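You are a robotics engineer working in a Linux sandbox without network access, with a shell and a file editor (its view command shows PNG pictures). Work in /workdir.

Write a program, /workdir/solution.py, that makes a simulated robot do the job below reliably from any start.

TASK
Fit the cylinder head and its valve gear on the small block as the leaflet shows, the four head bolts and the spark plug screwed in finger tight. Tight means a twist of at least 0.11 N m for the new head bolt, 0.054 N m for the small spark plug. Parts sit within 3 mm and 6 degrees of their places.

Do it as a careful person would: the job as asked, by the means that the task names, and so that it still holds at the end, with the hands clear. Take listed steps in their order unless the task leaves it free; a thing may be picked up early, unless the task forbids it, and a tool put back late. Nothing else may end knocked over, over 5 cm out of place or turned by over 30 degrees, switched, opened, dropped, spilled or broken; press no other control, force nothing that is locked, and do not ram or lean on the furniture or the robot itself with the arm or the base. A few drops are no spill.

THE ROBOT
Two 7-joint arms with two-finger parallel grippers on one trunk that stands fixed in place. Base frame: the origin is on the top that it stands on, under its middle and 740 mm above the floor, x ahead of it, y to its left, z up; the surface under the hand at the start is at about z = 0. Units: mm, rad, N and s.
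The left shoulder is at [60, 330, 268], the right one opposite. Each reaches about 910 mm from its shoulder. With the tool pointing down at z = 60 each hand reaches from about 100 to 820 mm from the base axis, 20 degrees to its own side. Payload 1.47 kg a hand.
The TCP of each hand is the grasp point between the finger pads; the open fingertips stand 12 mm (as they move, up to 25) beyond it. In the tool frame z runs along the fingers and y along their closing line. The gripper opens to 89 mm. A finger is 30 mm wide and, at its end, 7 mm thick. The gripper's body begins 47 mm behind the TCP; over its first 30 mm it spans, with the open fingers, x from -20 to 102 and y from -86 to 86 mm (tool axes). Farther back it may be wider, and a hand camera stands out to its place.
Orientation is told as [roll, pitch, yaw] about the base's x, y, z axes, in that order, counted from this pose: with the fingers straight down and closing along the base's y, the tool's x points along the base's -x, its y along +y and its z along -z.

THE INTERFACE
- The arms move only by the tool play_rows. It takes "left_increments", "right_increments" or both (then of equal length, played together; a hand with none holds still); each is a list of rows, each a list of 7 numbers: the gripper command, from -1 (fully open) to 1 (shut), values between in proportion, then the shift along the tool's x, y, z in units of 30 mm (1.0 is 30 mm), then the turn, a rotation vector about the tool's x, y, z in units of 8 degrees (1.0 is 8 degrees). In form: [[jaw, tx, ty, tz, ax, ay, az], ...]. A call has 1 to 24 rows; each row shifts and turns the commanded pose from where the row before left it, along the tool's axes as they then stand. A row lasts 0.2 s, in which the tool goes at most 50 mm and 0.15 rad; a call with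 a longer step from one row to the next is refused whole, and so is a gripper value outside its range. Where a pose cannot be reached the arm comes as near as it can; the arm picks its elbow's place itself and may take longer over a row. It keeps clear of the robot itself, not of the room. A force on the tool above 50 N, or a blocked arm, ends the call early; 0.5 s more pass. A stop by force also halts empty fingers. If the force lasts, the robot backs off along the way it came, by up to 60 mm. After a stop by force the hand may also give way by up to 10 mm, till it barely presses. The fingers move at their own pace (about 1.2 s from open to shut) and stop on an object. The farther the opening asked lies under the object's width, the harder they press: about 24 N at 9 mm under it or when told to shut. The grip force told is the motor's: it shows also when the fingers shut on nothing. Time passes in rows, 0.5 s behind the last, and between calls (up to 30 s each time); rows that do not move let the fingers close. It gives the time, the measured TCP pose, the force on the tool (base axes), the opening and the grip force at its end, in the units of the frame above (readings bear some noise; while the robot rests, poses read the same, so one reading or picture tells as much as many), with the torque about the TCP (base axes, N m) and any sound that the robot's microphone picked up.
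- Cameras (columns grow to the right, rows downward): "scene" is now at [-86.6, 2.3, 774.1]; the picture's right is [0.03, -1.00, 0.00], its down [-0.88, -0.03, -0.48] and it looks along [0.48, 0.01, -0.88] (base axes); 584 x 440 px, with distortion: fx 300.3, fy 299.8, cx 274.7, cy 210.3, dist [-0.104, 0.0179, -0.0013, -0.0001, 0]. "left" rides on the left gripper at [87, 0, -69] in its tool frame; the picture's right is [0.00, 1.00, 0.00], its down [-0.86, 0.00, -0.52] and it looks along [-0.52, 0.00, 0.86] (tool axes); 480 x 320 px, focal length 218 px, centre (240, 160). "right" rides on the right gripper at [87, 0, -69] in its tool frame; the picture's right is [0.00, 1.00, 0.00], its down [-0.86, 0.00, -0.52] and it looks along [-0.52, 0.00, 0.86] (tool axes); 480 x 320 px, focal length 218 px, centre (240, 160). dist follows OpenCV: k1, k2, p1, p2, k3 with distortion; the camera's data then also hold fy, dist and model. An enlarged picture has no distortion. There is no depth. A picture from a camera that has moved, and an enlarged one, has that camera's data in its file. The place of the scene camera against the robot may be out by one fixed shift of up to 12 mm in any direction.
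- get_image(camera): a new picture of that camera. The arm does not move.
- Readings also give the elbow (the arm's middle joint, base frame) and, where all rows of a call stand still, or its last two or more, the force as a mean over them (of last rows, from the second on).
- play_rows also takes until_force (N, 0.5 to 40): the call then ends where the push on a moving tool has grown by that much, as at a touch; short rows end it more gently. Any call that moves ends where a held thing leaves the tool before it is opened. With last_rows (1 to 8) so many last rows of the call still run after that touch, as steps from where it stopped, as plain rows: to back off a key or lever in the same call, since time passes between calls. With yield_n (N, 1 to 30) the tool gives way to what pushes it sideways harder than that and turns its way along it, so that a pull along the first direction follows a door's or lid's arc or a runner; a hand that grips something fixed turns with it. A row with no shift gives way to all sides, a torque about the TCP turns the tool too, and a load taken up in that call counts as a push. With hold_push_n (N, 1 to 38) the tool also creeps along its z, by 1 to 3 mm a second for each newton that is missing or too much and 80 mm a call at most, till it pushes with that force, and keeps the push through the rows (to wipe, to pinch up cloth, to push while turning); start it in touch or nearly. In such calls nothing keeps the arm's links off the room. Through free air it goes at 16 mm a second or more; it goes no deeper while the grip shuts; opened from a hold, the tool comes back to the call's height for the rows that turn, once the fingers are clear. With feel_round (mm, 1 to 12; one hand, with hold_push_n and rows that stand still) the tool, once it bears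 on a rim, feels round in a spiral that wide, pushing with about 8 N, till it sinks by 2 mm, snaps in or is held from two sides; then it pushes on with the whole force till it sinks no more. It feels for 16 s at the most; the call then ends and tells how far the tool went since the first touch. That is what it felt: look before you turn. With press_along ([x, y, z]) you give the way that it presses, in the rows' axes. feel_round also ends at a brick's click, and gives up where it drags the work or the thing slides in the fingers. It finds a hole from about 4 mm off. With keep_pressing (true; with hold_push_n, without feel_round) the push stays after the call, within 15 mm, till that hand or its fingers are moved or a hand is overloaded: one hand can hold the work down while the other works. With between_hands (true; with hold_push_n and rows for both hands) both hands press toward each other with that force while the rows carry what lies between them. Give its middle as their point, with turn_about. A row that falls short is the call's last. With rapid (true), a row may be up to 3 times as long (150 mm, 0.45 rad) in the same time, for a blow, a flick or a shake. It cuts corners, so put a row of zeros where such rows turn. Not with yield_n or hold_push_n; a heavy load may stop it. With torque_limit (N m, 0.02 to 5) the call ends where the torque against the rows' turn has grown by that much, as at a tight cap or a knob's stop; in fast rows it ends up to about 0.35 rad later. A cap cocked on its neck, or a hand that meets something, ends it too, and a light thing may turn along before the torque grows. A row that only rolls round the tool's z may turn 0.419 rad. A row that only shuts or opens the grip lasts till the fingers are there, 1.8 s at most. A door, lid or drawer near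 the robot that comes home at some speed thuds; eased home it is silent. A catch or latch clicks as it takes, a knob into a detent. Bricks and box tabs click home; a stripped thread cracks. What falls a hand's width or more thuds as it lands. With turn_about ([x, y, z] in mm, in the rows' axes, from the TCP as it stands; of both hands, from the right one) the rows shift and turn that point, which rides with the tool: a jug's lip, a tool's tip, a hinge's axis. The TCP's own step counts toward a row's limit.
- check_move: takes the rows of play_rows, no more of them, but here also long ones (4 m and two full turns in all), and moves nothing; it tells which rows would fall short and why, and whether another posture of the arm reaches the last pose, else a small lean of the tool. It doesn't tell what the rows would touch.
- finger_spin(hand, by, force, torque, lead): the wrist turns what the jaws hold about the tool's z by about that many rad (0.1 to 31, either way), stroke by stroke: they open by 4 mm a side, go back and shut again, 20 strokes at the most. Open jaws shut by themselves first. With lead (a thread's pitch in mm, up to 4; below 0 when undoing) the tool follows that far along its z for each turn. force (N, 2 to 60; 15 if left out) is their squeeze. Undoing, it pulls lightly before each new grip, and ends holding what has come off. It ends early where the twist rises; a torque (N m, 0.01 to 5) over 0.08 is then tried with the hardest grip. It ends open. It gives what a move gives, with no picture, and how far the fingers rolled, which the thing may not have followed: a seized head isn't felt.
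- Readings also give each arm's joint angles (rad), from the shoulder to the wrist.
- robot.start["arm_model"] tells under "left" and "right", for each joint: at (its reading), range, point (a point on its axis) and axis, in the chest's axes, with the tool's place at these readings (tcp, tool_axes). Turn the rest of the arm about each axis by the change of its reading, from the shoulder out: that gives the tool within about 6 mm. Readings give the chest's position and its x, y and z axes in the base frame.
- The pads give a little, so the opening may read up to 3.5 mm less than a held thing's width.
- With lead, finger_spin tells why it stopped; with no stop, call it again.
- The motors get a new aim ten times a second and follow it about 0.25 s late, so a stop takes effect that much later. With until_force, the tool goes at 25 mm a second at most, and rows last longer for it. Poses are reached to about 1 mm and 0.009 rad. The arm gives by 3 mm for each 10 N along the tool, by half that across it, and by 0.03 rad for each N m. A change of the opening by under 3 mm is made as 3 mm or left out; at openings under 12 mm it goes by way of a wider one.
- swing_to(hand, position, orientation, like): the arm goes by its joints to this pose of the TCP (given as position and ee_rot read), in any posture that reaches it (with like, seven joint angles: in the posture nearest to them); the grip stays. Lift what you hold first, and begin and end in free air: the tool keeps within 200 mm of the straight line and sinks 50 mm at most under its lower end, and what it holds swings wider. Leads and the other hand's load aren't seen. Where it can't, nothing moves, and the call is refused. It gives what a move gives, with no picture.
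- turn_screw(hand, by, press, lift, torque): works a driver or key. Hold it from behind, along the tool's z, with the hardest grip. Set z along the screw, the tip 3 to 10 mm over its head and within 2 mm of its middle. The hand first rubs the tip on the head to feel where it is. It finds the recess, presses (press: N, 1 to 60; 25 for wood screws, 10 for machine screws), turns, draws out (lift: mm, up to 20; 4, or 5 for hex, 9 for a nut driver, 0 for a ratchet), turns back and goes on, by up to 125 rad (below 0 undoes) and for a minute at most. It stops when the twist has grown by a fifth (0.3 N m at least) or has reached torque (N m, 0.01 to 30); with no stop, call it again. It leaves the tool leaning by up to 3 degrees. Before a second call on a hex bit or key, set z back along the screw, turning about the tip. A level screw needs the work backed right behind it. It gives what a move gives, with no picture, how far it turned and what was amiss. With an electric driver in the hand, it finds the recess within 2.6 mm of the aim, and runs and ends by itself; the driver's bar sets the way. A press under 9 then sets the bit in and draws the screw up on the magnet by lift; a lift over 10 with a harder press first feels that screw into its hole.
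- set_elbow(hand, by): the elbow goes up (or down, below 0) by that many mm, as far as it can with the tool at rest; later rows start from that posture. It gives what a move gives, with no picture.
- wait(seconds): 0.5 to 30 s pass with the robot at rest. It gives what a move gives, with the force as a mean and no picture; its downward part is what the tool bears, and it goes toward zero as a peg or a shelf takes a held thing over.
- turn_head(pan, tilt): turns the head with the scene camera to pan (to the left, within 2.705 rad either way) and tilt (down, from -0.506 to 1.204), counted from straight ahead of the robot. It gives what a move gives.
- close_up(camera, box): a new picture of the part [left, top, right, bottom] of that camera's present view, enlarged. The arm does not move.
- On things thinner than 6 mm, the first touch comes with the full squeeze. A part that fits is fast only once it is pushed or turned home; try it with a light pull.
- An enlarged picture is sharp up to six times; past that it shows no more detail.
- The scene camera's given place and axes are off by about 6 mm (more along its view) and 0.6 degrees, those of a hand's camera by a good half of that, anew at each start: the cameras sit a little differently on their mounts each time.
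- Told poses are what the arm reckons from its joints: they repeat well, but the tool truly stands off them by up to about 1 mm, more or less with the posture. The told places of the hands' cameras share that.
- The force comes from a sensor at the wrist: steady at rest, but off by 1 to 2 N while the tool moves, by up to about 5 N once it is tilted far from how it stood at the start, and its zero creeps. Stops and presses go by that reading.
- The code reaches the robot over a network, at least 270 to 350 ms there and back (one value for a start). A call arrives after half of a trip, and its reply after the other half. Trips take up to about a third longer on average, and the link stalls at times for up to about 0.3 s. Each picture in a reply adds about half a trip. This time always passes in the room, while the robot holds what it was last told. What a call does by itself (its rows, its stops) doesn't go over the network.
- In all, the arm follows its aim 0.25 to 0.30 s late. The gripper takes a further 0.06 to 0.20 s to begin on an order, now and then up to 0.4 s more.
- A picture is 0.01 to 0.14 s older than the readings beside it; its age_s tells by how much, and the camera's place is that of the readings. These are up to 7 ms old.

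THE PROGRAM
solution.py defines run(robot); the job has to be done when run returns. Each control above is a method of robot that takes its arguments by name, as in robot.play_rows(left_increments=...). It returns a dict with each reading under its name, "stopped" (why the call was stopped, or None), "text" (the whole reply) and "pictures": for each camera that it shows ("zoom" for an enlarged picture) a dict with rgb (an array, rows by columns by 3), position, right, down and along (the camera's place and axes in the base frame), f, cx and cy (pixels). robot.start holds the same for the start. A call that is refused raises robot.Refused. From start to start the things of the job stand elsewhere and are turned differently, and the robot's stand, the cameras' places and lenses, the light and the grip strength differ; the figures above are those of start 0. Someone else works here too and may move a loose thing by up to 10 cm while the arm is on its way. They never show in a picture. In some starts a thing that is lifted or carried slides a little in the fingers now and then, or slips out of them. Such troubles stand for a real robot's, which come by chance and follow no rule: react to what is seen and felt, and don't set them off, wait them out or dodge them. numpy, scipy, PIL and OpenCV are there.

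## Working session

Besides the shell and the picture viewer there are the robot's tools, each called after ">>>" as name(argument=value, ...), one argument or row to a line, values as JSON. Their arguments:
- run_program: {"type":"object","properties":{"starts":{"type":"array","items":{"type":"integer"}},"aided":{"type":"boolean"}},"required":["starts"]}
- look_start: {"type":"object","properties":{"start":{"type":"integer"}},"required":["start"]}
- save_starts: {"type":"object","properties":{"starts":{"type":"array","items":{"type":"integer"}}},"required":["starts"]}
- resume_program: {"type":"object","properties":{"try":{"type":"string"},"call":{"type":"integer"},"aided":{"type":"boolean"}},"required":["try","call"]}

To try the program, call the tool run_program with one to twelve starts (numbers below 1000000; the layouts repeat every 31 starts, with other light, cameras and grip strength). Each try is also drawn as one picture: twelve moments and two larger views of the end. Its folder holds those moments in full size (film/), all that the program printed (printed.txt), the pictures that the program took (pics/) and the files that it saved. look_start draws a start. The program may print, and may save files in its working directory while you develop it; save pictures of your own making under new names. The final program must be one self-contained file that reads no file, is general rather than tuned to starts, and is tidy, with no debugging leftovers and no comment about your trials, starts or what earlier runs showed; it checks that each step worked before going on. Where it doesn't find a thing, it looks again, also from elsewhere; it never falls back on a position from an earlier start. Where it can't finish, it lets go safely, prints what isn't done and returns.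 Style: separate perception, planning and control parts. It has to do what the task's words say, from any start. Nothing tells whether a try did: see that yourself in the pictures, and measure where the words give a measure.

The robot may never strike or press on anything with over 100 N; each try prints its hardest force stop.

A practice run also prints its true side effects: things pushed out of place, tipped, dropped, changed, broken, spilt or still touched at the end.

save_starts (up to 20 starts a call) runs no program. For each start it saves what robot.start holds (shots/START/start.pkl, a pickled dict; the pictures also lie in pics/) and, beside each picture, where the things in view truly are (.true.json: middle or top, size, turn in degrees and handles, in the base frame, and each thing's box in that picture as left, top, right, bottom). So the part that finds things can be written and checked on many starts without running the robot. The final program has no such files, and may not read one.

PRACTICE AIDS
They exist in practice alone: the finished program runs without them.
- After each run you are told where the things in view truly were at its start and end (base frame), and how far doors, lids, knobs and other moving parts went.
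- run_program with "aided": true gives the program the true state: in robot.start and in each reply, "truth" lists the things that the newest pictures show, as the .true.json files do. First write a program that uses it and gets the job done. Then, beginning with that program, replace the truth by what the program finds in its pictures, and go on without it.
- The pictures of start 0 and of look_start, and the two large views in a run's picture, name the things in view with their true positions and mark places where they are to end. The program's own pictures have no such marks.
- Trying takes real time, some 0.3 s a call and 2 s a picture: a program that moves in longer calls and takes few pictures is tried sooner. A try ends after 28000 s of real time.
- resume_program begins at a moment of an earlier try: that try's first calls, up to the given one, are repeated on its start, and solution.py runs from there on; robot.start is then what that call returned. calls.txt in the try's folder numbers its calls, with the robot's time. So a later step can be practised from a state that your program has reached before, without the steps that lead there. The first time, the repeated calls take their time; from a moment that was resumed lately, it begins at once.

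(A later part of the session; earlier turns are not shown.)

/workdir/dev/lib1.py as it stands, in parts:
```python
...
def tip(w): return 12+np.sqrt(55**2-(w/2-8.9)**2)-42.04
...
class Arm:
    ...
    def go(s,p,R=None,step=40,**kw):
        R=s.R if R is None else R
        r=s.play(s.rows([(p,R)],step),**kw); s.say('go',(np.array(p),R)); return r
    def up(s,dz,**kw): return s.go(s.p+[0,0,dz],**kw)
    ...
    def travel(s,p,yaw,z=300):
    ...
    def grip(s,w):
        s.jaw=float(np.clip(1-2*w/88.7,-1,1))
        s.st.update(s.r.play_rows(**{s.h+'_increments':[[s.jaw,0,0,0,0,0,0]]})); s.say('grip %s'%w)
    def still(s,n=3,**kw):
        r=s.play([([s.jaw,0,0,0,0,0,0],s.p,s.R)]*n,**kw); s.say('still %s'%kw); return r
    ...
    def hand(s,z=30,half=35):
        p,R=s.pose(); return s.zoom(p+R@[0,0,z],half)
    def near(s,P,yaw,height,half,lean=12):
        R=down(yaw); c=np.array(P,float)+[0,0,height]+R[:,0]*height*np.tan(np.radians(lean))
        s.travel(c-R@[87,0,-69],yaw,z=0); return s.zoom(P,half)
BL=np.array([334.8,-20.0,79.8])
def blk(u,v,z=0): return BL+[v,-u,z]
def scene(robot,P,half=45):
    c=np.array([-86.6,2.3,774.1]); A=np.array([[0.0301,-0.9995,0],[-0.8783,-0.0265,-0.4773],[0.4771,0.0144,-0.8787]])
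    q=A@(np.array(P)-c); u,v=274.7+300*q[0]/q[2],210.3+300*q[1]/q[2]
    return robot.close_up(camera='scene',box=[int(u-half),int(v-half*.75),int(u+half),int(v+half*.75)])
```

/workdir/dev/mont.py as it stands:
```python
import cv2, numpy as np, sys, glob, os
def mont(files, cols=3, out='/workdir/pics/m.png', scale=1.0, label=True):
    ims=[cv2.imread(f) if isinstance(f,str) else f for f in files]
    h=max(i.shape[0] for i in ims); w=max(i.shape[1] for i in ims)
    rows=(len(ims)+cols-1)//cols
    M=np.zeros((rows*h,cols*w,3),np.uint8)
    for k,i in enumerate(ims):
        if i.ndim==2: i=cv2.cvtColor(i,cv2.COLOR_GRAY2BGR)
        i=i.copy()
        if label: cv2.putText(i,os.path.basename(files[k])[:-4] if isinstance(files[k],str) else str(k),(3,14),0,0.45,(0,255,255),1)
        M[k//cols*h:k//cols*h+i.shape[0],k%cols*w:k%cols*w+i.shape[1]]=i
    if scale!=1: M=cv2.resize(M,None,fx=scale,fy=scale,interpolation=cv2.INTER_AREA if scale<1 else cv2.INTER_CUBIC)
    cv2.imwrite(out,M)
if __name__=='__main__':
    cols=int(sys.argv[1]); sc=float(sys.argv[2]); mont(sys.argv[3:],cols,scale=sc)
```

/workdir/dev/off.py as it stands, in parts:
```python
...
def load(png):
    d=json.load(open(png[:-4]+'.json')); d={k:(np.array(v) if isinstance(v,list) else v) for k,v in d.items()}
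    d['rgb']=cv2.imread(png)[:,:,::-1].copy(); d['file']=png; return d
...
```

View /workdir/pics/m.png

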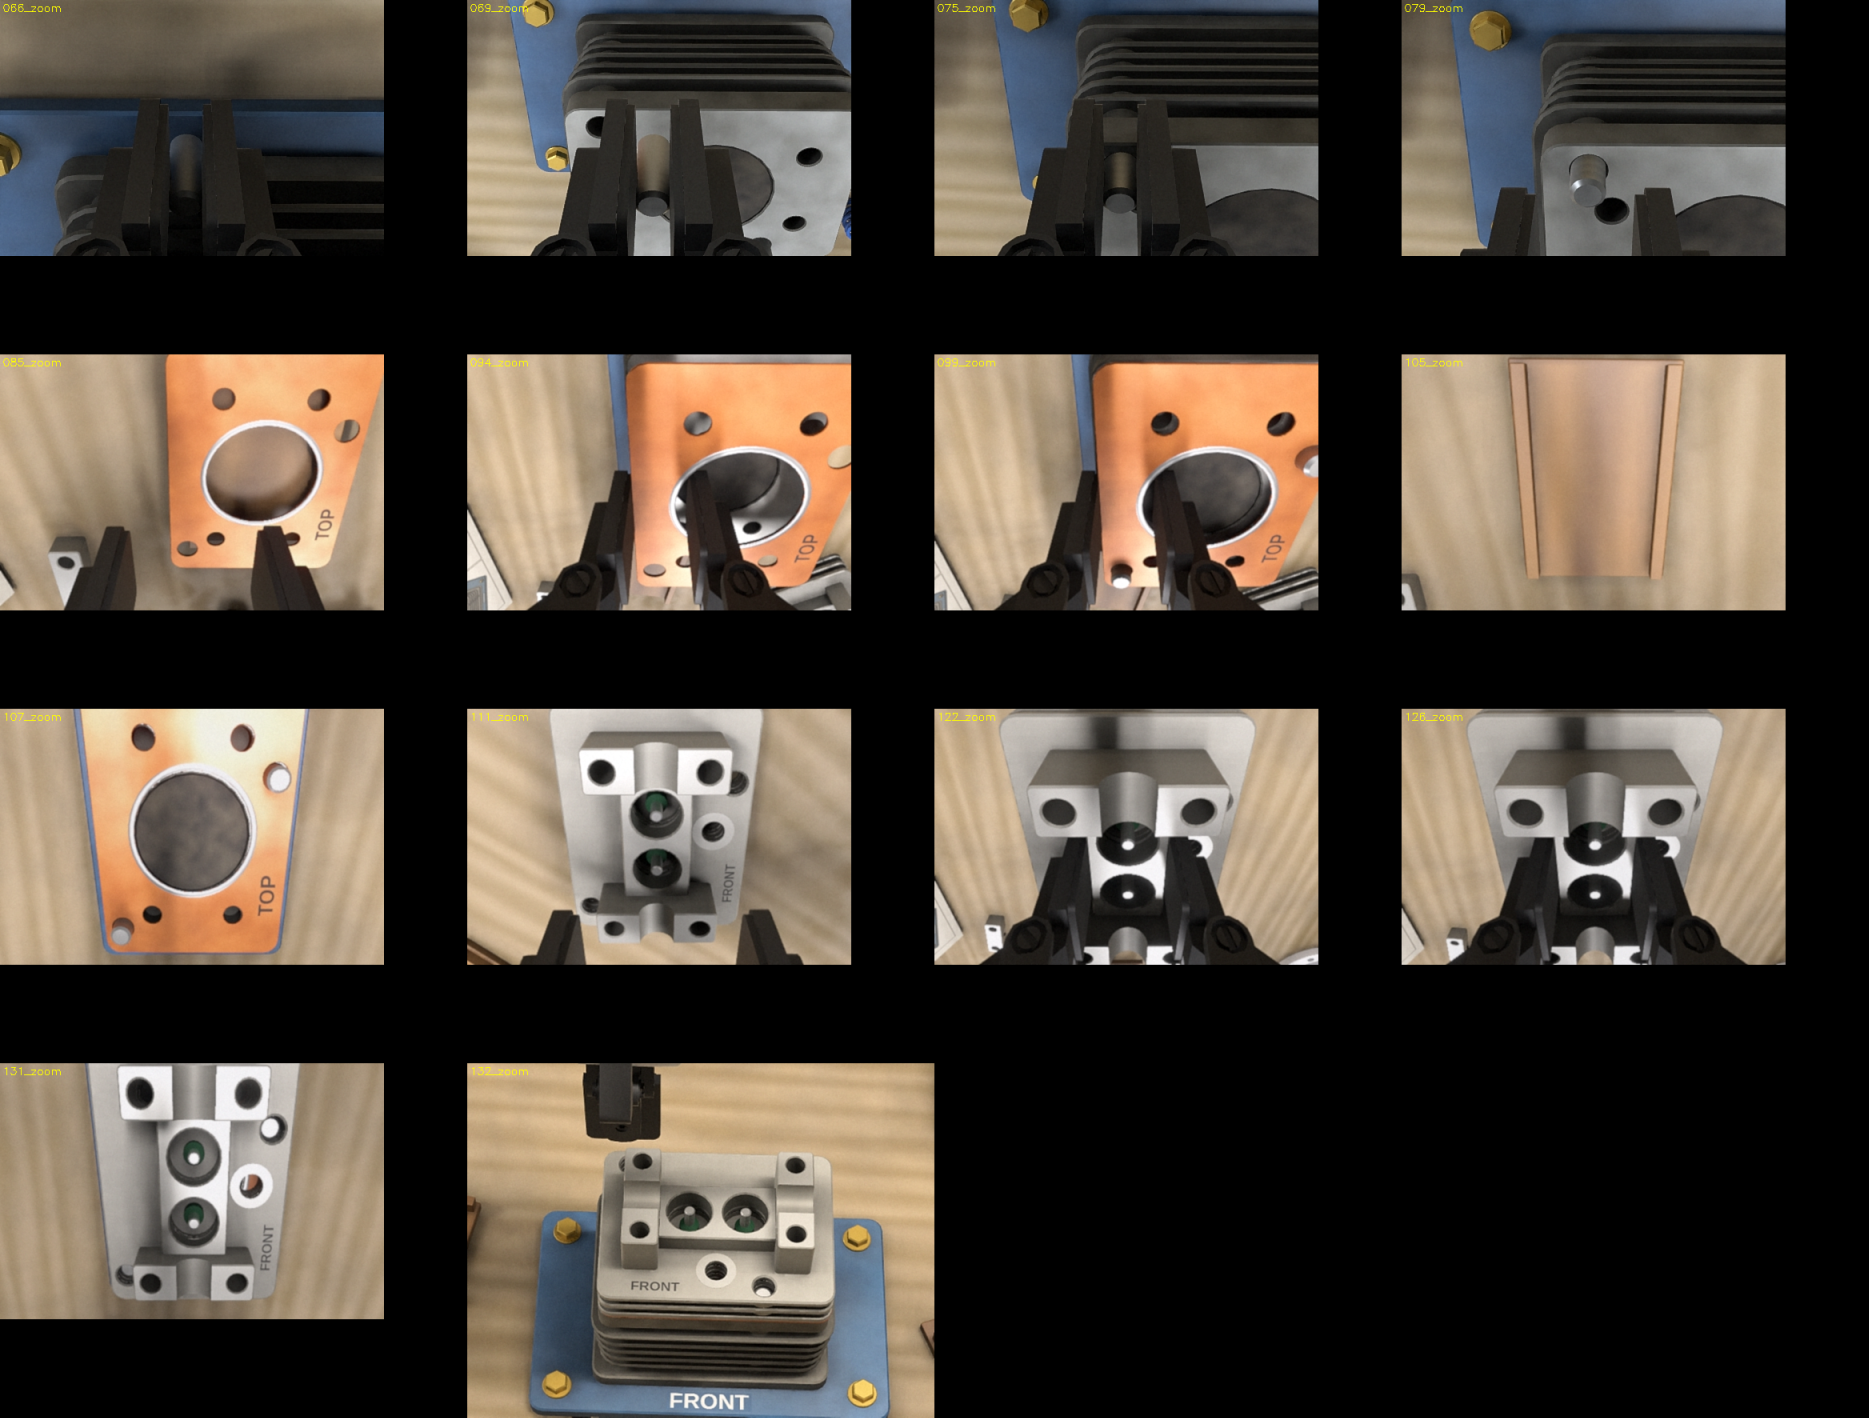

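View /workdir/start0/pics/000_scene.png

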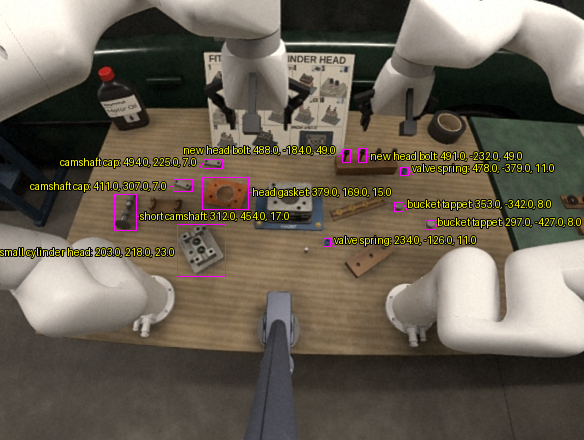

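```bash
cd /workdir; ls shots/0 shots/0/pics; for f in shots/0/pics/*.true.json; do echo $f; python3 -c "
import json,sys
d=json.load(open('$f'))
for t in (d if isinstance(d,list) else d.get('things',d)): print(t)
"; done; cat dev/t2.py; cat dev/e6.py; cat dev/e5.py
```

```text
shots/0:
pics
start.pkl

shots/0/pics:
000_left.json
000_left.png
000_left.true.json
000_right.json
000_right.png
000_right.true.json
000_scene.json
000_scene.png
000_scene.true.json
shots/0/pics/000_left.true.json
{'name': 'head dowel', 'centre': [208.0, -68.0, 12.0], 'size': [10.0, 10.0, 24.0], 'yaw': 165.0, 'tilt': 0, 'foot_top_z': [0.0, 24.0], 'box': [165, 8, 175, 16]}
{'name': 'head gasket', 'centre': [379.0, 169.0, 15.0], 'size': [118.0, 88.0, 2.0], 'yaw': -101.0, 'tilt': 0, 'foot_top_z': [14.0, 16.0], 'box': [268, 87, 337, 138]}
{'name': 'small cylinder head', 'centre': [203.0, 218.0, 23.0], 'size': [118.0, 88.0, 46.0], 'yaw': -145.0, 'tilt': 0, 'foot_top_z': [0.0, 46.0], 'box': [308, 0, 386, 57]}
{'name': 'valve spring', 'centre': [478.0, -379.0, 11.0], 'size': [17.0, 17.0, 22.0], 'yaw': -134.0, 'tilt': 0, 'foot_top_z': [0.0, 22.0], 'box': [44, 152, 58, 162]}
{'name': 'bucket tappet', 'centre': [297.0, -427.0, 8.0], 'size': [22.0, 22.0, 16.0], 'yaw': 126.0, 'tilt': 0, 'foot_top_z': [0.0, 17.0]}
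{'name': 'valve spring', 'centre': [234.0, -126.0, 11.0], 'size': [17.0, 17.0, 22.0], 'yaw': -9.0, 'tilt': 0, 'foot_top_z': [0.0, 22.0], 'box': [130, 25, 145, 36]}
{'name': 'bucket tappet', 'centre': [353.0, -342.0, 8.0], 'size': [22.0, 22.0, 16.0], 'yaw': -39.0, 'tilt': 0, 'foot_top_z': [0.0, 17.0], 'box': [34, 94, 52, 108]}
{'name': 'short camshaft', 'centre': [312.0, 454.0, 17.0], 'size': [110.0, 46.0, 46.0], 'yaw': 2.0, 'tilt': 10, 'foot_top_z': [-15.0, 49.0], 'box': [438, 44, 480, 110]}
{'name': 'camshaft cap', 'centre': [494.0, 225.0, 7.0], 'size': [18.0, 56.0, 14.0], 'yaw': -9.0, 'tilt': 0, 'foot_top_z': [0.0, 14.0], 'box': [304, 155, 331, 168]}
{'name': 'camshaft cap', 'centre': [411.0, 307.0, 7.0], 'size': [18.0, 56.0, 14.0], 'yaw': -21.0, 'tilt': 0, 'foot_top_z': [0.0, 14.0], 'box': [349, 118, 378, 136]}
{'name': 'head washer', 'centre': [325.0, -164.0, 16.0], 'size': [18.0, 18.0, 3.0], 'yaw': -69.0, 'tilt': 0, 'foot_top_z': [14.0, 17.0], 'box': [123, 82, 134, 92]}
{'name': 'head washer', 'centre': [340.0, -203.0, 16.0], 'size': [18.0, 18.0, 3.0], 'yaw': -69.0, 'tilt': 0, 'foot_top_z': [14.0, 17.0], 'box': [105, 90, 115, 100]}
{'name': 'head washer', 'centre': [355.0, -242.0, 16.0], 'size': [18.0, 18.0, 3.0], 'yaw': -69.0, 'tilt': 0, 'foot_top_z': [14.0, 17.0], 'box': [87, 98, 97, 108]}
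{'name': 'head washer', 'centre': [369.0, -281.0, 16.0], 'size': [18.0, 18.0, 3.0], 'yaw': -69.0, 'tilt': 0, 'foot_top_z': [14.0, 17.0], 'box': [69, 106, 80, 115]}
{'name': 'new head bolt', 'centre': [488.0, -184.0, 49.0], 'size': [18.0, 18.0, 85.0], 'yaw': -86.0, 'tilt': 0, 'foot_top_z': [6.0, 91.0], 'box': [119, 166, 136, 184]}
{'name': 'new head bolt', 'centre': [491.0, -232.0, 49.0], 'size': [18.0, 18.0, 85.0], 'yaw': -69.0, 'tilt': 0, 'foot_top_z': [6.0, 91.0], 'box': [95, 167, 114, 186]}
shots/0/pics/000_right.true.json
{'name': 'head dowel', 'centre': [208.0, -68.0, 12.0], 'size': [10.0, 10.0, 24.0], 'yaw': 165.0, 'tilt': 0, 'foot_top_z': [0.0, 24.0]}
{'name': 'head gasket', 'centre': [379.0, 169.0, 15.0], 'size': [118.0, 88.0, 2.0], 'yaw': -101.0, 'tilt': 0, 'foot_top_z': [14.0, 16.0], 'box': [448, 51, 480, 108]}
{'name': 'small cylinder head', 'centre': [203.0, 218.0, 23.0], 'size': [118.0, 88.0, 46.0], 'yaw': -145.0, 'tilt': 0, 'foot_top_z': [0.0, 46.0]}
{'name': 'valve spring', 'centre': [478.0, -379.0, 11.0], 'size': [17.0, 17.0, 22.0], 'yaw': -134.0, 'tilt': 0, 'foot_top_z': [0.0, 22.0], 'box': [145, 131, 158, 144]}
{'name': 'bucket tappet', 'centre': [297.0, -427.0, 8.0], 'size': [22.0, 22.0, 16.0], 'yaw': 126.0, 'tilt': 0, 'foot_top_z': [0.0, 17.0], 'box': [77, 3, 101, 23]}
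{'name': 'valve spring', 'centre': [234.0, -126.0, 11.0], 'size': [17.0, 17.0, 22.0], 'yaw': -9.0, 'tilt': 0, 'foot_top_z': [0.0, 22.0]}
{'name': 'bucket tappet', 'centre': [353.0, -342.0, 8.0], 'size': [22.0, 22.0, 16.0], 'yaw': -39.0, 'tilt': 0, 'foot_top_z': [0.0, 17.0], 'box': [151, 50, 170, 68]}
{'name': 'short camshaft', 'centre': [312.0, 454.0, 17.0], 'size': [110.0, 46.0, 46.0], 'yaw': 2.0, 'tilt': 10, 'foot_top_z': [-15.0, 49.0]}
{'name': 'camshaft cap', 'centre': [494.0, 225.0, 7.0], 'size': [18.0, 56.0, 14.0], 'yaw': -9.0, 'tilt': 0, 'foot_top_z': [0.0, 14.0], 'box': [467, 137, 480, 150]}
{'name': 'camshaft cap', 'centre': [411.0, 307.0, 7.0], 'size': [18.0, 56.0, 14.0], 'yaw': -21.0, 'tilt': 0, 'foot_top_z': [0.0, 14.0]}
{'name': 'head washer', 'centre': [325.0, -164.0, 16.0], 'size': [18.0, 18.0, 3.0], 'yaw': -69.0, 'tilt': 0, 'foot_top_z': [14.0, 17.0], 'box': [278, 31, 291, 46]}
{'name': 'head washer', 'centre': [340.0, -203.0, 16.0], 'size': [18.0, 18.0, 3.0], 'yaw': -69.0, 'tilt': 0, 'foot_top_z': [14.0, 17.0], 'box': [249, 43, 262, 57]}
{'name': 'head washer', 'centre': [355.0, -242.0, 16.0], 'size': [18.0, 18.0, 3.0], 'yaw': -69.0, 'tilt': 0, 'foot_top_z': [14.0, 17.0], 'box': [222, 55, 234, 68]}
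{'name': 'head washer', 'centre': [369.0, -281.0, 16.0], 'size': [18.0, 18.0, 3.0], 'yaw': -69.0, 'tilt': 0, 'foot_top_z': [14.0, 17.0], 'box': [196, 66, 208, 79]}
{'name': 'new head bolt', 'centre': [488.0, -184.0, 49.0], 'size': [18.0, 18.0, 85.0], 'yaw': -86.0, 'tilt': 0, 'foot_top_z': [6.0, 91.0], 'box': [261, 149, 272, 171]}
{'name': 'new head bolt', 'centre': [491.0, -232.0, 49.0], 'size': [18.0, 18.0, 85.0], 'yaw': -69.0, 'tilt': 0, 'foot_top_z': [6.0, 91.0], 'box': [229, 150, 241, 173]}
shots/0/pics/000_scene.true.json
{'name': 'head dowel', 'centre': [208.0, -68.0, 12.0], 'size': [10.0, 10.0, 24.0], 'yaw': 165.0, 'tilt': 0, 'foot_top_z': [0.0, 24.0]}
{'name': 'head gasket', 'centre': [379.0, 169.0, 15.0], 'size': [118.0, 88.0, 2.0], 'yaw': -101.0, 'tilt': 0, 'foot_top_z': [14.0, 16.0], 'box': [202, 177, 248, 209]}
{'name': 'small cylinder head', 'centre': [203.0, 218.0, 23.0], 'size': [118.0, 88.0, 46.0], 'yaw': -145.0, 'tilt': 0, 'foot_top_z': [0.0, 46.0], 'box': [177, 224, 225, 276]}
{'name': 'valve spring', 'centre': [478.0, -379.0, 11.0], 'size': [17.0, 17.0, 22.0], 'yaw': -134.0, 'tilt': 0, 'foot_top_z': [0.0, 22.0], 'box': [400, 167, 408, 175]}
{'name': 'bucket tappet', 'centre': [297.0, -427.0, 8.0], 'size': [22.0, 22.0, 16.0], 'yaw': 126.0, 'tilt': 0, 'foot_top_z': [0.0, 17.0], 'box': [425, 220, 435, 229]}
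{'name': 'valve spring', 'centre': [234.0, -126.0, 11.0], 'size': [17.0, 17.0, 22.0], 'yaw': -9.0, 'tilt': 0, 'foot_top_z': [0.0, 22.0], 'box': [323, 238, 330, 246]}
{'name': 'bucket tappet', 'centre': [353.0, -342.0, 8.0], 'size': [22.0, 22.0, 16.0], 'yaw': -39.0, 'tilt': 0, 'foot_top_z': [0.0, 17.0], 'box': [394, 202, 403, 211]}
{'name': 'short camshaft', 'centre': [312.0, 454.0, 17.0], 'size': [110.0, 46.0, 46.0], 'yaw': 2.0, 'tilt': 10, 'foot_top_z': [-15.0, 49.0], 'box': [114, 194, 136, 230]}
{'name': 'camshaft cap', 'centre': [494.0, 225.0, 7.0], 'size': [18.0, 56.0, 14.0], 'yaw': -9.0, 'tilt': 0, 'foot_top_z': [0.0, 14.0], 'box': [203, 159, 222, 168]}
{'name': 'camshaft cap', 'centre': [411.0, 307.0, 7.0], 'size': [18.0, 56.0, 14.0], 'yaw': -21.0, 'tilt': 0, 'foot_top_z': [0.0, 14.0], 'box': [173, 179, 192, 191]}
{'name': 'head washer', 'centre': [325.0, -164.0, 16.0], 'size': [18.0, 18.0, 3.0], 'yaw': -69.0, 'tilt': 0, 'foot_top_z': [14.0, 17.0]}
{'name': 'head washer', 'centre': [340.0, -203.0, 16.0], 'size': [18.0, 18.0, 3.0], 'yaw': -69.0, 'tilt': 0, 'foot_top_z': [14.0, 17.0]}
{'name': 'head washer', 'centre': [355.0, -242.0, 16.0], 'size': [18.0, 18.0, 3.0], 'yaw': -69.0, 'tilt': 0, 'foot_top_z': [14.0, 17.0]}
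{'name': 'head washer', 'centre': [369.0, -281.0, 16.0], 'size': [18.0, 18.0, 3.0], 'yaw': -69.0, 'tilt': 0, 'foot_top_z': [14.0, 17.0]}
{'name': 'new head bolt', 'centre': [488.0, -184.0, 49.0], 'size': [18.0, 18.0, 85.0], 'yaw': -86.0, 'tilt': 0, 'foot_top_z': [6.0, 91.0], 'box': [342, 149, 350, 162]}
{'name': 'new head bolt', 'centre': [491.0, -232.0, 49.0], 'size': [18.0, 18.0, 85.0], 'yaw': -69.0, 'tilt': 0, 'foot_top_z': [6.0, 91.0], 'box': [358, 148, 366, 162]}
import sys; sys.path.insert(0,'/workdir/dev')
from off import *
from mont import mont
L=lambda n,r='009': load(f'/workdir/runs/{r}_start0/pics/{n:03d}_zoom.png')
Z=np.array([0,0,1.])
D=CAL0['right']; U,V=uv(-90); B=np.array([334.8,-20,0])
ims=[ortho(L(35),D,B+50*V-20*U+z*Z,U,V,40,30,0.13) for z in (6,30)]
ims+=[ortho(L(12,'005'),D,B+50*V-20*U+z*Z,U,V,40,30,0.13) for z in (30,)]
ims+=[ortho(L(49,'005'),D,B+z*Z,U,V,100,75,0.325) for z in (6,)]
D=CAL0['left']; U,V=uv(-60)
ims+=[ortho(L(n),D,[350,-120,330],-V,Z,100,75,0.325) for n in (11,14)]
ims+=[ortho(L(n),D,[350,-120,350],-V,Z,120,90,0.39) for n in (16,)]
mont(ims,3)
def run(robot):
    a = A(robot)
    a.go('right', [300,-350,330])
    h='left'
    a.go(h,[250,200,250],down(-20))
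    H=[203,218,30]
    a.view(h,H,-55,230,55,tilt=0)
    a.view(h,H,-55,400,55,tilt=0)
    a.go(h,[250,200,250],down(35))
    a.go(h,[250,200,250],down(125))
    for t in (45,70):
        a.view(h,H,125,230,50,tilt=t)
    a.go(h,[250,200,250],down(125))
    a.go(h,[250,200,250],down(215))
    for t in (45,70):
        a.view(h,H,215,230,45,tilt=t)
    a.go(h,[250,200,250],down(125))
    a.go(h,[250,300,250],down(0))
    C=[312,454,17]
    a.view(h,C,92,200,40,tilt=0)
    a.view(h,C,92,200,40,tilt=45)
    a.view(h,C,92,200,40,tilt=70)
    a.go(h,[350,400,200],down(92))
    a.view(h,C,182,220,30,tilt=60)
    a.go(h,[350,400,200],down(92))
    a.view(h,C,2,220,30,tilt=60)
    a.view(h,[340,370,17],2,220,60,tilt=30)
    a.go(h,[250,400,330],down(0))
    h='right'
    a.go(h,[250,-200,250],down(0))
    P=[190,-290,40]
    a.view(h,P,-120,230,45,tilt=60)
    a.view(h,P,-120,230,45,tilt=80)
    a.go(h,[250,-200,250],down(-90))
    a.go(h,[350,-200,250],down(0))
    a.view(h,[491,-232,70],0,200,30,tilt=80)
    a.go(h,[350,-100,250],down(0))
    robot.turn_head(pan=0.15,tilt=0.8)
    r=robot.get_image(camera='scene')
    for box in ([200,130,290,200],[260,130,350,200],[200,170,290,240],[260,170,350,240]):
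        robot.close_up(camera='scene',box=box)
def run(robot):
    a = A(robot)
    h='right'
    p,R=a.pose(h)
    def play(steps, **kw):
        nonlocal p
        rows=[[-1]+[float(x) for x in R.T@np.array(s)/30]+[0,0,0] for s in steps]
        a.last=robot.play_rows(right_increments=rows, **kw)
        p=p+np.sum(steps,axis=0)
        q,Q=a.pose(h)
        return (q-p).round(2), (1000*Rot.from_matrix(Q@R.T).as_rotvec()).round(0)
    play([[-20,10,-30]]*2)
    for ax in range(3):
      for s in (0.1,0.3,0.5,0.8,1.0,1.5,2.5):
        for sg in (1,-1):
            d=np.zeros(3); d[ax]=s*sg
            print(ax,s*sg,play([d]*20), a.last['right_position'], a.last['clock'])
    for i in range(24):
        a.last=robot.play_rows(right_increments=[[-1,0,0,0,0,0,0.1/8]]); print(a.last['right_ee_rot'], a.last['right_position'])
    for i in range(16):
        a.last=robot.play_rows(right_increments=[[-1,0,0,0,0.1/8,0,0]]); print(a.last['right_ee_rot'], a.last['right_position'])
```

```bash
cd /workdir; cat > dev/e9.py <<'EOF'
def run(robot):
    st=dict(robot.start); L=Arm(robot,'left',st); a=Arm(robot,'right',st)
    L.travel([250,420,300],90)
    a.near([190,-290,60],-90,200,60); a.near([190,-290,60],-45,200,60)
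    a.near([492,-255,85],-90,200,70)
    Z=22   # head base over the deck
    def fit(P,u,h,w,depth,ztip):
        a.grip(w+14)
        off=5*np.sign(u)
        a.travel([P[0],P[1]+off,120],-90); a.hand(90,40)
        a.go([P[0],P[1]+off,h-depth+tip(w)],until_force=5); a.grip(0); a.hand(); a.up(60); a.hand()
        a.travel(blk(u-off,0,2+ztip+tip(w)+24),-90); a.hand(45,45)
        a.go(blk(u-off,0,2+ztip+tip(w)),until_force=8); a.still(); a.hand(30,45)
        a.grip(w+9); a.up(50); a.hand(80,45)
    fit([234,-126],-14,22,17,6,32)
    fit([478,-379],14,22,17,6,32)
    a.near(BL+[0,0,35],-90,200,45)
    fit([353,-342],-14,16.5,22,5,32.5)
    fit([297,-427],14,16.5,22,5,32.5)
    a.near(BL+[0,0,35],-90,200,45)
    scene(robot,BL+[0,0,30],25)
    a.travel([250,-400,300],-90)
    L.near([312,454,17],92,200,45)
    L.near([312,454,17],182,200,65)
EOF
cat dev/lib1.py dev/e9.py > solution.py
```

```text
(no output)
```

>>> resume_program(
  try="010_start0",
  call=106,
  aided=true,
)

```text
start 0: the program ran to its end; ended at 312 s after 81 calls; force stops 0; side effects: none; picture: runs/011_start0/film.png
truly, at the start (base frame, mm): head dowel middle [208.0, -68.0, 12.0], turned 165.0 degrees; head gasket middle [379.0, 169.0, 15.0], turned -101.0 degrees; small cylinder head middle [203.0, 218.0, 23.0], turned -145.0 degrees; valve spring middle [478.0, -379.0, 11.0], turned -134.0 degrees; bucket tappet middle [297.0, -427.0, 8.0], turned 126.0 degrees; valve spring middle [234.0, -126.0, 11.0], turned -9.0 degrees; bucket tappet middle [353.0, -342.0, 8.0], turned -39.0 degrees; short camshaft middle [312.0, 454.0, 17.0], turned 2.0 degrees; camshaft cap middle [494.0, 225.0, 7.0], turned -9.0 degrees; camshaft cap middle [411.0, 307.0, 7.0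], turned -21.0 degrees; head washer middle [325.0, -164.0, 16.0], turned -69.0 degrees; head washer middle [340.0, -203.0, 16.0], turned -69.0 degrees; head washer middle [355.0, -242.0, 16.0], turned -69.0 degrees; head washer middle [369.0, -281.0, 16.0], turned -69.0 degrees; new head bolt middle [488.0, -184.0, 49.0], turned -86.0 degrees; new head bolt middle [491.0, -232.0, 49.0], turned -69.0 degrees
truly, at the end (base frame, mm): small cylinder head middle [335.0, -20.0, 105.0], turned -90.0 degrees; bucket tappet middle [335.0, -34.0, 110.0], turned 138.0 degrees; bucket tappet middle [335.0, -6.0, 110.0], turned -39.0 degrees; short camshaft middle [312.0, 454.0, 17.0], turned 2.0 degrees; camshaft cap middle [494.0, 225.0, 7.0], turned -9.0 degrees; camshaft cap middle [411.0, 307.0, 7.0], turned -21.0 degrees; head washer middle [369.0, -281.0, 16.0], turned -69.0 degrees; new head bolt middle [488.0, -184.0, 49.0], turned -86.0 degrees; new head bolt middle [491.0, -232.0, 49.0], turned -69.0 degrees; new head bolt middle [494.0, -280.0, 49.0], turned -52.0 degrees; new head bolt middle [497.0, -328.0, 49.0], turned -35.0 degrees; small spark plug middle [221.0, -277.0, 43.0], turned -55.0 degrees; camshaft cradle middle [335.0, 345.0, 14.0], turned -90.0 degrees; dowel rack middle [195.0, -240.0, 9.0], turned -55.0 degrees; gasket rest middle [379.0, 169.0, 7.0], turned -101.0 degrees; washer rest middle [347.0, -222.0, 7.0], turned -69.0 degrees
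3] T [-0.03, -0.01, 0.0] w 21.7 24.3  []
 256.4 r go [ 352.3 -347.9   96.8] err [-0.7 -0.9  0.4] [-0.  0.  0.] F [-0.6, -0.3, -0.2] T [0.03, -0.06, -0.01] w 21.7 23.9  []
 262.2 r travel [335.  -11.3 163. ] err [ 0.2 -0.3 -0.2] [ 0.  0. -0.] F [0.3, 0.1, -0.3] T [-0.02, 0.06, -0.01] w 21.7 24.1  []
 264.5 r go [334.9 -11.9 139.2] err [ 0.1 -0.9 -0. ] [-0.  0.  0.] F [0.0, 0.3, 0.1] T [-0.05, 0.0, -0.01] w 21.7 23.5  []
 266.0 r still {} [334.9 -11.9 139. ]  F [-0.3, 0.1, 0.1] T [-0.01, -0.03, 0.0] w 21.7 24.2  []
 267.9 r grip 31 [334.9 -11.9 139. ]  F [-0.4, 0.2, -0.1] T [-0.03, -0.05, 0.0] w 30.7 0.0  []
 269.1 r go [334.5 -11.3 188.8] err [-0.3 -0.3 -0.4] [-0.  -0.1 -0. ] F [-0.4, 0.0, 0.2] T [0.0, -0.05, -0.01] w 30.7 0.1  []
 270.9 r grip 36 [334.6 -11.2 188.5]  F [-0.3, 0.0, -0.2] T [0.0, -0.04, -0.01] w 36.0 0.0  []
 276.8 r travel [ 296.8 -422.   120.5] err [-0.2  0.   0.5] [ 0.   0.1 -0. ] F [-0.3, 0.1, 0.4] T [0.0, -0.04, 0.0] w 35.6 0.1  []
 281.4 r go [ 296.6 -422.8   36.9] err [-0.4 -0.8  0.5] [-0.  0.  0.] F [-0.4, 0.3, 0.4] T [-0.02, -0.05, -0.01] w 35.6 0.0  []
 283.1 r grip 0 [ 296.5 -422.7   37. ]  F [-0.5, 0.2, 0.7] T [-0.01, -0.04, -0.01] w 22.0 23.7  []
 284.9 r go [ 296.8 -422.6   97.5] err [-0.2 -0.6  1.1] [-0.  0.  0.] F [-0.3, 0.3, -0.1] T [-0.05, -0.03, -0.01] w 22.0 23.9  []
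 291.1 r travel [334.9 -29.9 163.2] err [ 0.1 -0.9 -0. ] [ 0.  0. -0.] F [-0.3, 0.3, 0.0] T [-0.05, -0.03, -0.01] w 21.1 24.0  []
 293.4 r go [335.5 -29.5 150.1] err [ 0.7 -0.5 10.9] [-0.1  0.   0. ] F [-0.3, -0.3, 0.4] T [-0.03, -0.05, -0.02] w 21.1 23.7 stopped in row 1 (right hand): the force on the tool changed by as much as  []
 294.9 r still {} [335.2 -29.5 149.8]  F [-0.6, 0.2, -0.4] T [-0.05, -0.08, -0.02] w 21.1 24.0  []
 296.9 r grip 31 [335.3 -29.5 149.8]  F [-0.4, 0.4, 0.0] T [-0.05, -0.06, -0.02] w 31.6 0.1  []
 298.1 r go [335.  -30.1 200. ] err [-0.5 -0.6 -0.1] [ 0.1 -0.  -0. ] F [-0.3, -0.2, -0.1] T [0.03, -0.03, -0.02] w 31.6 0.1  []
 300.3 r travel [334.4 -64.8 245.3] err [-0.4 -0.3 -0.5] [ 0.  0. -0.] F [0.0, 0.2, 0.0] T [-0.04, 0.01, -0.01] w 31.6 0.0  []
 305.2 r travel [ 248.8 -399.7  299.1] err [-1.2  0.3 -0.9] [ 0.  0. -0.] F [-0.1, 0.3, 0.3] T [-0.04, -0.01, -0.01] w 31.6 0.1  []
 307.6 l travel [308.7 498.  145.2] err [-1.7 -0.5 -2.8] [-0.1  0.4 -0.1] F [0.4, -0.1, -0.2] T [0.03, 0.05, 0.01] w 44.0 0.2  []
 311.8 l travel [266.4 452.3 146. ] err [-1.1 -0.1 -2. ] [ 0.1  0.3 -0.1] F [0.3, 0.2, 0.0] T [-0.01, 0.05, 0.01] w 44.0 0.0  []
```

```bash
cd /workdir; cat runs/011_start0/printed.txt | cut -c1-220; ls runs/011_start0/pics/*.png | wc -l; python3 dev/mont.py 5 0.75 runs/011_start0/pics/*_zoom.png
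```

```text
 177.4 l travel [249.5 420.  298.2] err [-0.5  0.  -1.8] [-0.2  0.2  0. ] F [0.0, -0.6, 0.2] T [0.09, 0.0, 0.02] w 44.0 0.1  []
 180.1 r travel [ 190.2 -334.9  191.2] err [ 0.2 -0.4  0.2] [-0.2  0.1 -0.1] F [0.1, 0.2, -0.1] T [-0.02, 0.02, -0.01] w 19.5 0.1  []
 183.0 r travel [ 221.3 -322.2  191.4] err [-0.2 -0.7  0.4] [-0.   0.2  0.1] F [-0.2, 0.0, 0.1] T [0.0, -0.01, -0.01] w 19.5 0.1  []
 186.2 r travel [ 491.7 -299.6  215.9] err [-0.3 -0.1 -0.1] [-0.1  0.2 -0. ] F [-0.3, -0.1, -0.2] T [0.01, -0.04, -0.01] w 19.5 0.1  []
 188.2 r grip 31 [ 491.5 -299.8  215.8]  F [-0.1, 0.2, -0.3] T [-0.04, 0.01, 0.0] w 30.7 0.0  []
 192.8 r travel [ 234.  -132.3  119.9] err [ 0.  -1.3 -0.1] [-0.1  0.2 -0. ] F [-0.3, 0.3, -0.1] T [-0.03, -0.04, -0.01] w 30.7 0.1  []
 197.4 r go [ 234.2 -131.9   41. ] err [ 0.2 -0.9  0. ] [-0.   0.1  0. ] F [-0.5, -0.1, 0.4] T [0.02, -0.07, -0.01] w 30.7 0.1  []
 199.1 r grip 0 [ 234.  -132.1   40.7]  F [-0.2, -0.1, 0.3] T [0.02, -0.02, -0.01] w 16.7 23.8  []
 200.9 r go [ 233.9 -131.9  101. ] err [-0.1 -0.9  0. ] [-0.   0.1  0. ] F [-0.2, 0.2, -0.3] T [-0.02, -0.03, -0.01] w 16.7 24.2  []
 204.9 r travel [335.5 -11.8 162.4] err [ 0.7 -0.8 -0.4] [ 0.   0.1 -0. ] F [-0.2, -0.1, 0.0] T [0.01, -0.02, -0.01] w 16.7 23.7  []
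 207.2 r go [335.1 -11.6 138.9] err [ 0.3 -0.6  0.1] [-0.  0.  0.] F [-0.2, 0.1, 2.4] T [-0.05, -0.03, -0.03] w 16.7 24.0  []
 208.7 r still {} [335.  -11.6 138.9]  F [0.6, 1.1, 2.7] T [-0.03, -0.04, -0.01] w 16.7 23.7  []
 210.7 r grip 26 [335.  -11.8 138.7]  F [-0.4, 0.0, 3.2] T [-0.02, -0.06, -0.03] w 25.7 0.0  []
 212.0 r go [334.2 -11.8 187.7] err [-0.6 -0.8 -1. ] [-0.  0.  0.] F [-0.1, 0.2, -0.2] T [-0.03, -0.01, -0.02] w 26.0 0.0  []
 214.0 r grip 31 [334.4 -11.6 187.7]  F [-0.3, 0.2, -0.1] T [-0.03, -0.03, -0.02] w 30.7 0.1  []
 219.2 r travel [ 477.7 -374.7  120.7] err [-0.3 -0.7  0.7] [ 0.   0.1 -0. ] F [-0.1, 0.1, 0.0] T [0.0, -0.02, -0.01] w 30.7 0.1  []
 223.7 r go [ 478.  -374.7   41.4] err [ 0.  -0.7  0.4] [-0.  0.  0.] F [-0.1, 0.1, 0.0] T [0.01, -0.02, 0.0] w 30.7 0.0  []
 225.2 r grip 0 [ 478.  -374.8   41.4]  F [-0.2, 0.1, 0.4] T [0.0, -0.03, 0.0] w 16.7 23.9  []
 227.1 r go [ 477.5 -375.   101.5] err [-0.5 -1.   0.5] [-0.1  0.   0. ] F [-0.2, -0.4, -0.1] T [0.06, -0.01, -0.01] w 16.7 23.6  []
 233.1 r travel [334.6 -29.6 161.9] err [-0.2 -0.6 -0.9] [-0.1  0.  -0. ] F [0.0, 0.2, 0.0] T [-0.02, -0.01, -0.01] w 16.7 24.2  []
 235.3 r go [335.  -29.5 138.7] err [ 0.2 -0.5 -0.1] [-0.  0.  0.] F [-0.1, 0.6, 1.8] T [-0.06, 0.01, 0.0] w 16.7 24.3  []
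 236.8 r still {} [335.  -29.5 138.7]  F [0.7, 1.5, 2.3] T [-0.06, -0.01, -0.01] w 16.7 23.7  []
 238.8 r grip 26 [334.6 -29.9 138.5]  F [0.2, 0.4, 0.5] T [-0.03, 0.01, -0.02] w 26.0 0.1  []
 240.1 r go [334.9 -29.4 188.3] err [ 0.1 -0.4 -0.4] [ 0.1 -0.1  0.1] F [-0.7, 0.3, 0.1] T [-0.03, -0.09, -0.01] w 26.0 0.1  []
 242.2 r travel [334.5 -64.9 245.4] err [-0.3 -0.4 -0.4] [ 0.1 -0.  -0. ] F [-0.2, 0.4, 0.1] T [-0.06, -0.02, -0.01] w 26.0 0.1  []
 244.2 r grip 36 [334.5 -64.5 245.1]  F [-0.1, 0.5, 0.1] T [-0.07, -0.01, -0.01] w 36.0 0.1  []
 248.5 r travel [ 352.1 -348.1  119.9] err [-0.9 -1.1 -0.1] [ 0.   0.2 -0. ] F [-0.2, 0.0, 0.1] T [0.02, -0.04, -0.01] w 36.0 0.0  []
 253.2 r go [ 352.4 -348.2   36.3] err [-0.6 -1.2 -0.1] [-0.  0.  0.] F [-0.1, 0.2, -0.1] T [-0.02, 0.0, 0.0] w 36.0 0.1  []
 254.6 r grip 0 [ 352.4 -348.1   36.5]  F [-0.3, 0.4, 0.3] T [-0.03, -0.01, 0.0] w 21.7 24.3  []
 256.4 r go [ 352.3 -347.9   96.8] err [-0.7 -0.9  0.4] [-0.  0.  0.] F [-0.6, -0.3, -0.2] T [0.03, -0.06, -0.01] w 21.7 23.9  []
 262.2 r travel [335.  -11.3 163. ] err [ 0.2 -0.3 -0.2] [ 0.  0. -0.] F [0.3, 0.1, -0.3] T [-0.02, 0.06, -0.01] w 21.7 24.1  []
 264.5 r go [334.9 -11.9 139.2] err [ 0.1 -0.9 -0. ] [-0.  0.  0.] F [0.0, 0.3, 0.1] T [-0.05, 0.0, -0.01] w 21.7 23.5  []
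 266.0 r still {} [334.9 -11.9 139. ]  F [-0.3, 0.1, 0.1] T [-0.01, -0.03, 0.0] w 21.7 24.2  []
 267.9 r grip 31 [334.9 -11.9 139. ]  F [-0.4, 0.2, -0.1] T [-0.03, -0.05, 0.0] w 30.7 0.0  []
 269.1 r go [334.5 -11.3 188.8] err [-0.3 -0.3 -0.4] [-0.  -0.1 -0. ] F [-0.4, 0.0, 0.2] T [0.0, -0.05, -0.01] w 30.7 0.1  []
 270.9 r grip 36 [334.6 -11.2 188.5]  F [-0.3, 0.0, -0.2] T [0.0, -0.04, -0.01] w 36.0 0.0  []
 276.8 r travel [ 296.8 -422.   120.5] err [-0.2  0.   0.5] [ 0.   0.1 -0. ] F [-0.3, 0.1, 0.4] T [0.0, -0.04, 0.0] w 35.6 0.1  []
 281.4 r go [ 296.6 -422.8   36.9] err [-0.4 -0.8  0.5] [-0.  0.  0.] F [-0.4, 0.3, 0.4] T [-0.02, -0.05, -0.01] w 35.6 0.0  []
 283.1 r grip 0 [ 296.5 -422.7   37. ]  F [-0.5, 0.2, 0.7] T [-0.01, -0.04, -0.01] w 22.0 23.7  []
 284.9 r go [ 296.8 -422.6   97.5] err [-0.2 -0.6  1.1] [-0.  0.  0.] F [-0.3, 0.3, -0.1] T [-0.05, -0.03, -0.01] w 22.0 23.9  []
 291.1 r travel [334.9 -29.9 163.2] err [ 0.1 -0.9 -0. ] [ 0.  0. -0.] F [-0.3, 0.3, 0.0] T [-0.05, -0.03, -0.01] w 21.1 24.0  []
 293.4 r go [335.5 -29.5 150.1] err [ 0.7 -0.5 10.9] [-0.1  0.   0. ] F [-0.3, -0.3, 0.4] T [-0.03, -0.05, -0.02] w 21.1 23.7 stopped in row 1 (right hand): the force on the tool changed by as much as  []
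 294.9 r still {} [335.2 -29.5 149.8]  F [-0.6, 0.2, -0.4] T [-0.05, -0.08, -0.02] w 21.1 24.0  []
 296.9 r grip 31 [335.3 -29.5 149.8]  F [-0.4, 0.4, 0.0] T [-0.05, -0.06, -0.02] w 31.6 0.1  []
 298.1 r go [335.  -30.1 200. ] err [-0.5 -0.6 -0.1] [ 0.1 -0.  -0. ] F [-0.3, -0.2, -0.1] T [0.03, -0.03, -0.02] w 31.6 0.1  []
 300.3 r travel [334.4 -64.8 245.3] err [-0.4 -0.3 -0.5] [ 0.  0. -0.] F [0.0, 0.2, 0.0] T [-0.04, 0.01, -0.01] w 31.6 0.0  []
 305.2 r travel [ 248.8 -399.7  299.1] err [-1.2  0.3 -0.9] [ 0.  0. -0.] F [-0.1, 0.3, 0.3] T [-0.04, -0.01, -0.01] w 31.6 0.1  []
 307.6 l travel [308.7 498.  145.2] err [-1.7 -0.5 -2.8] [-0.1  0.4 -0.1] F [0.4, -0.1, -0.2] T [0.03, 0.05, 0.01] w 44.0 0.2  []
 311.8 l travel [266.4 452.3 146. ] err [-1.1 -0.1 -2. ] [ 0.1  0.3 -0.1] F [0.3, 0.2, 0.0] T [-0.01, 0.05, 0.01] w 44.0 0.0  []
33
```

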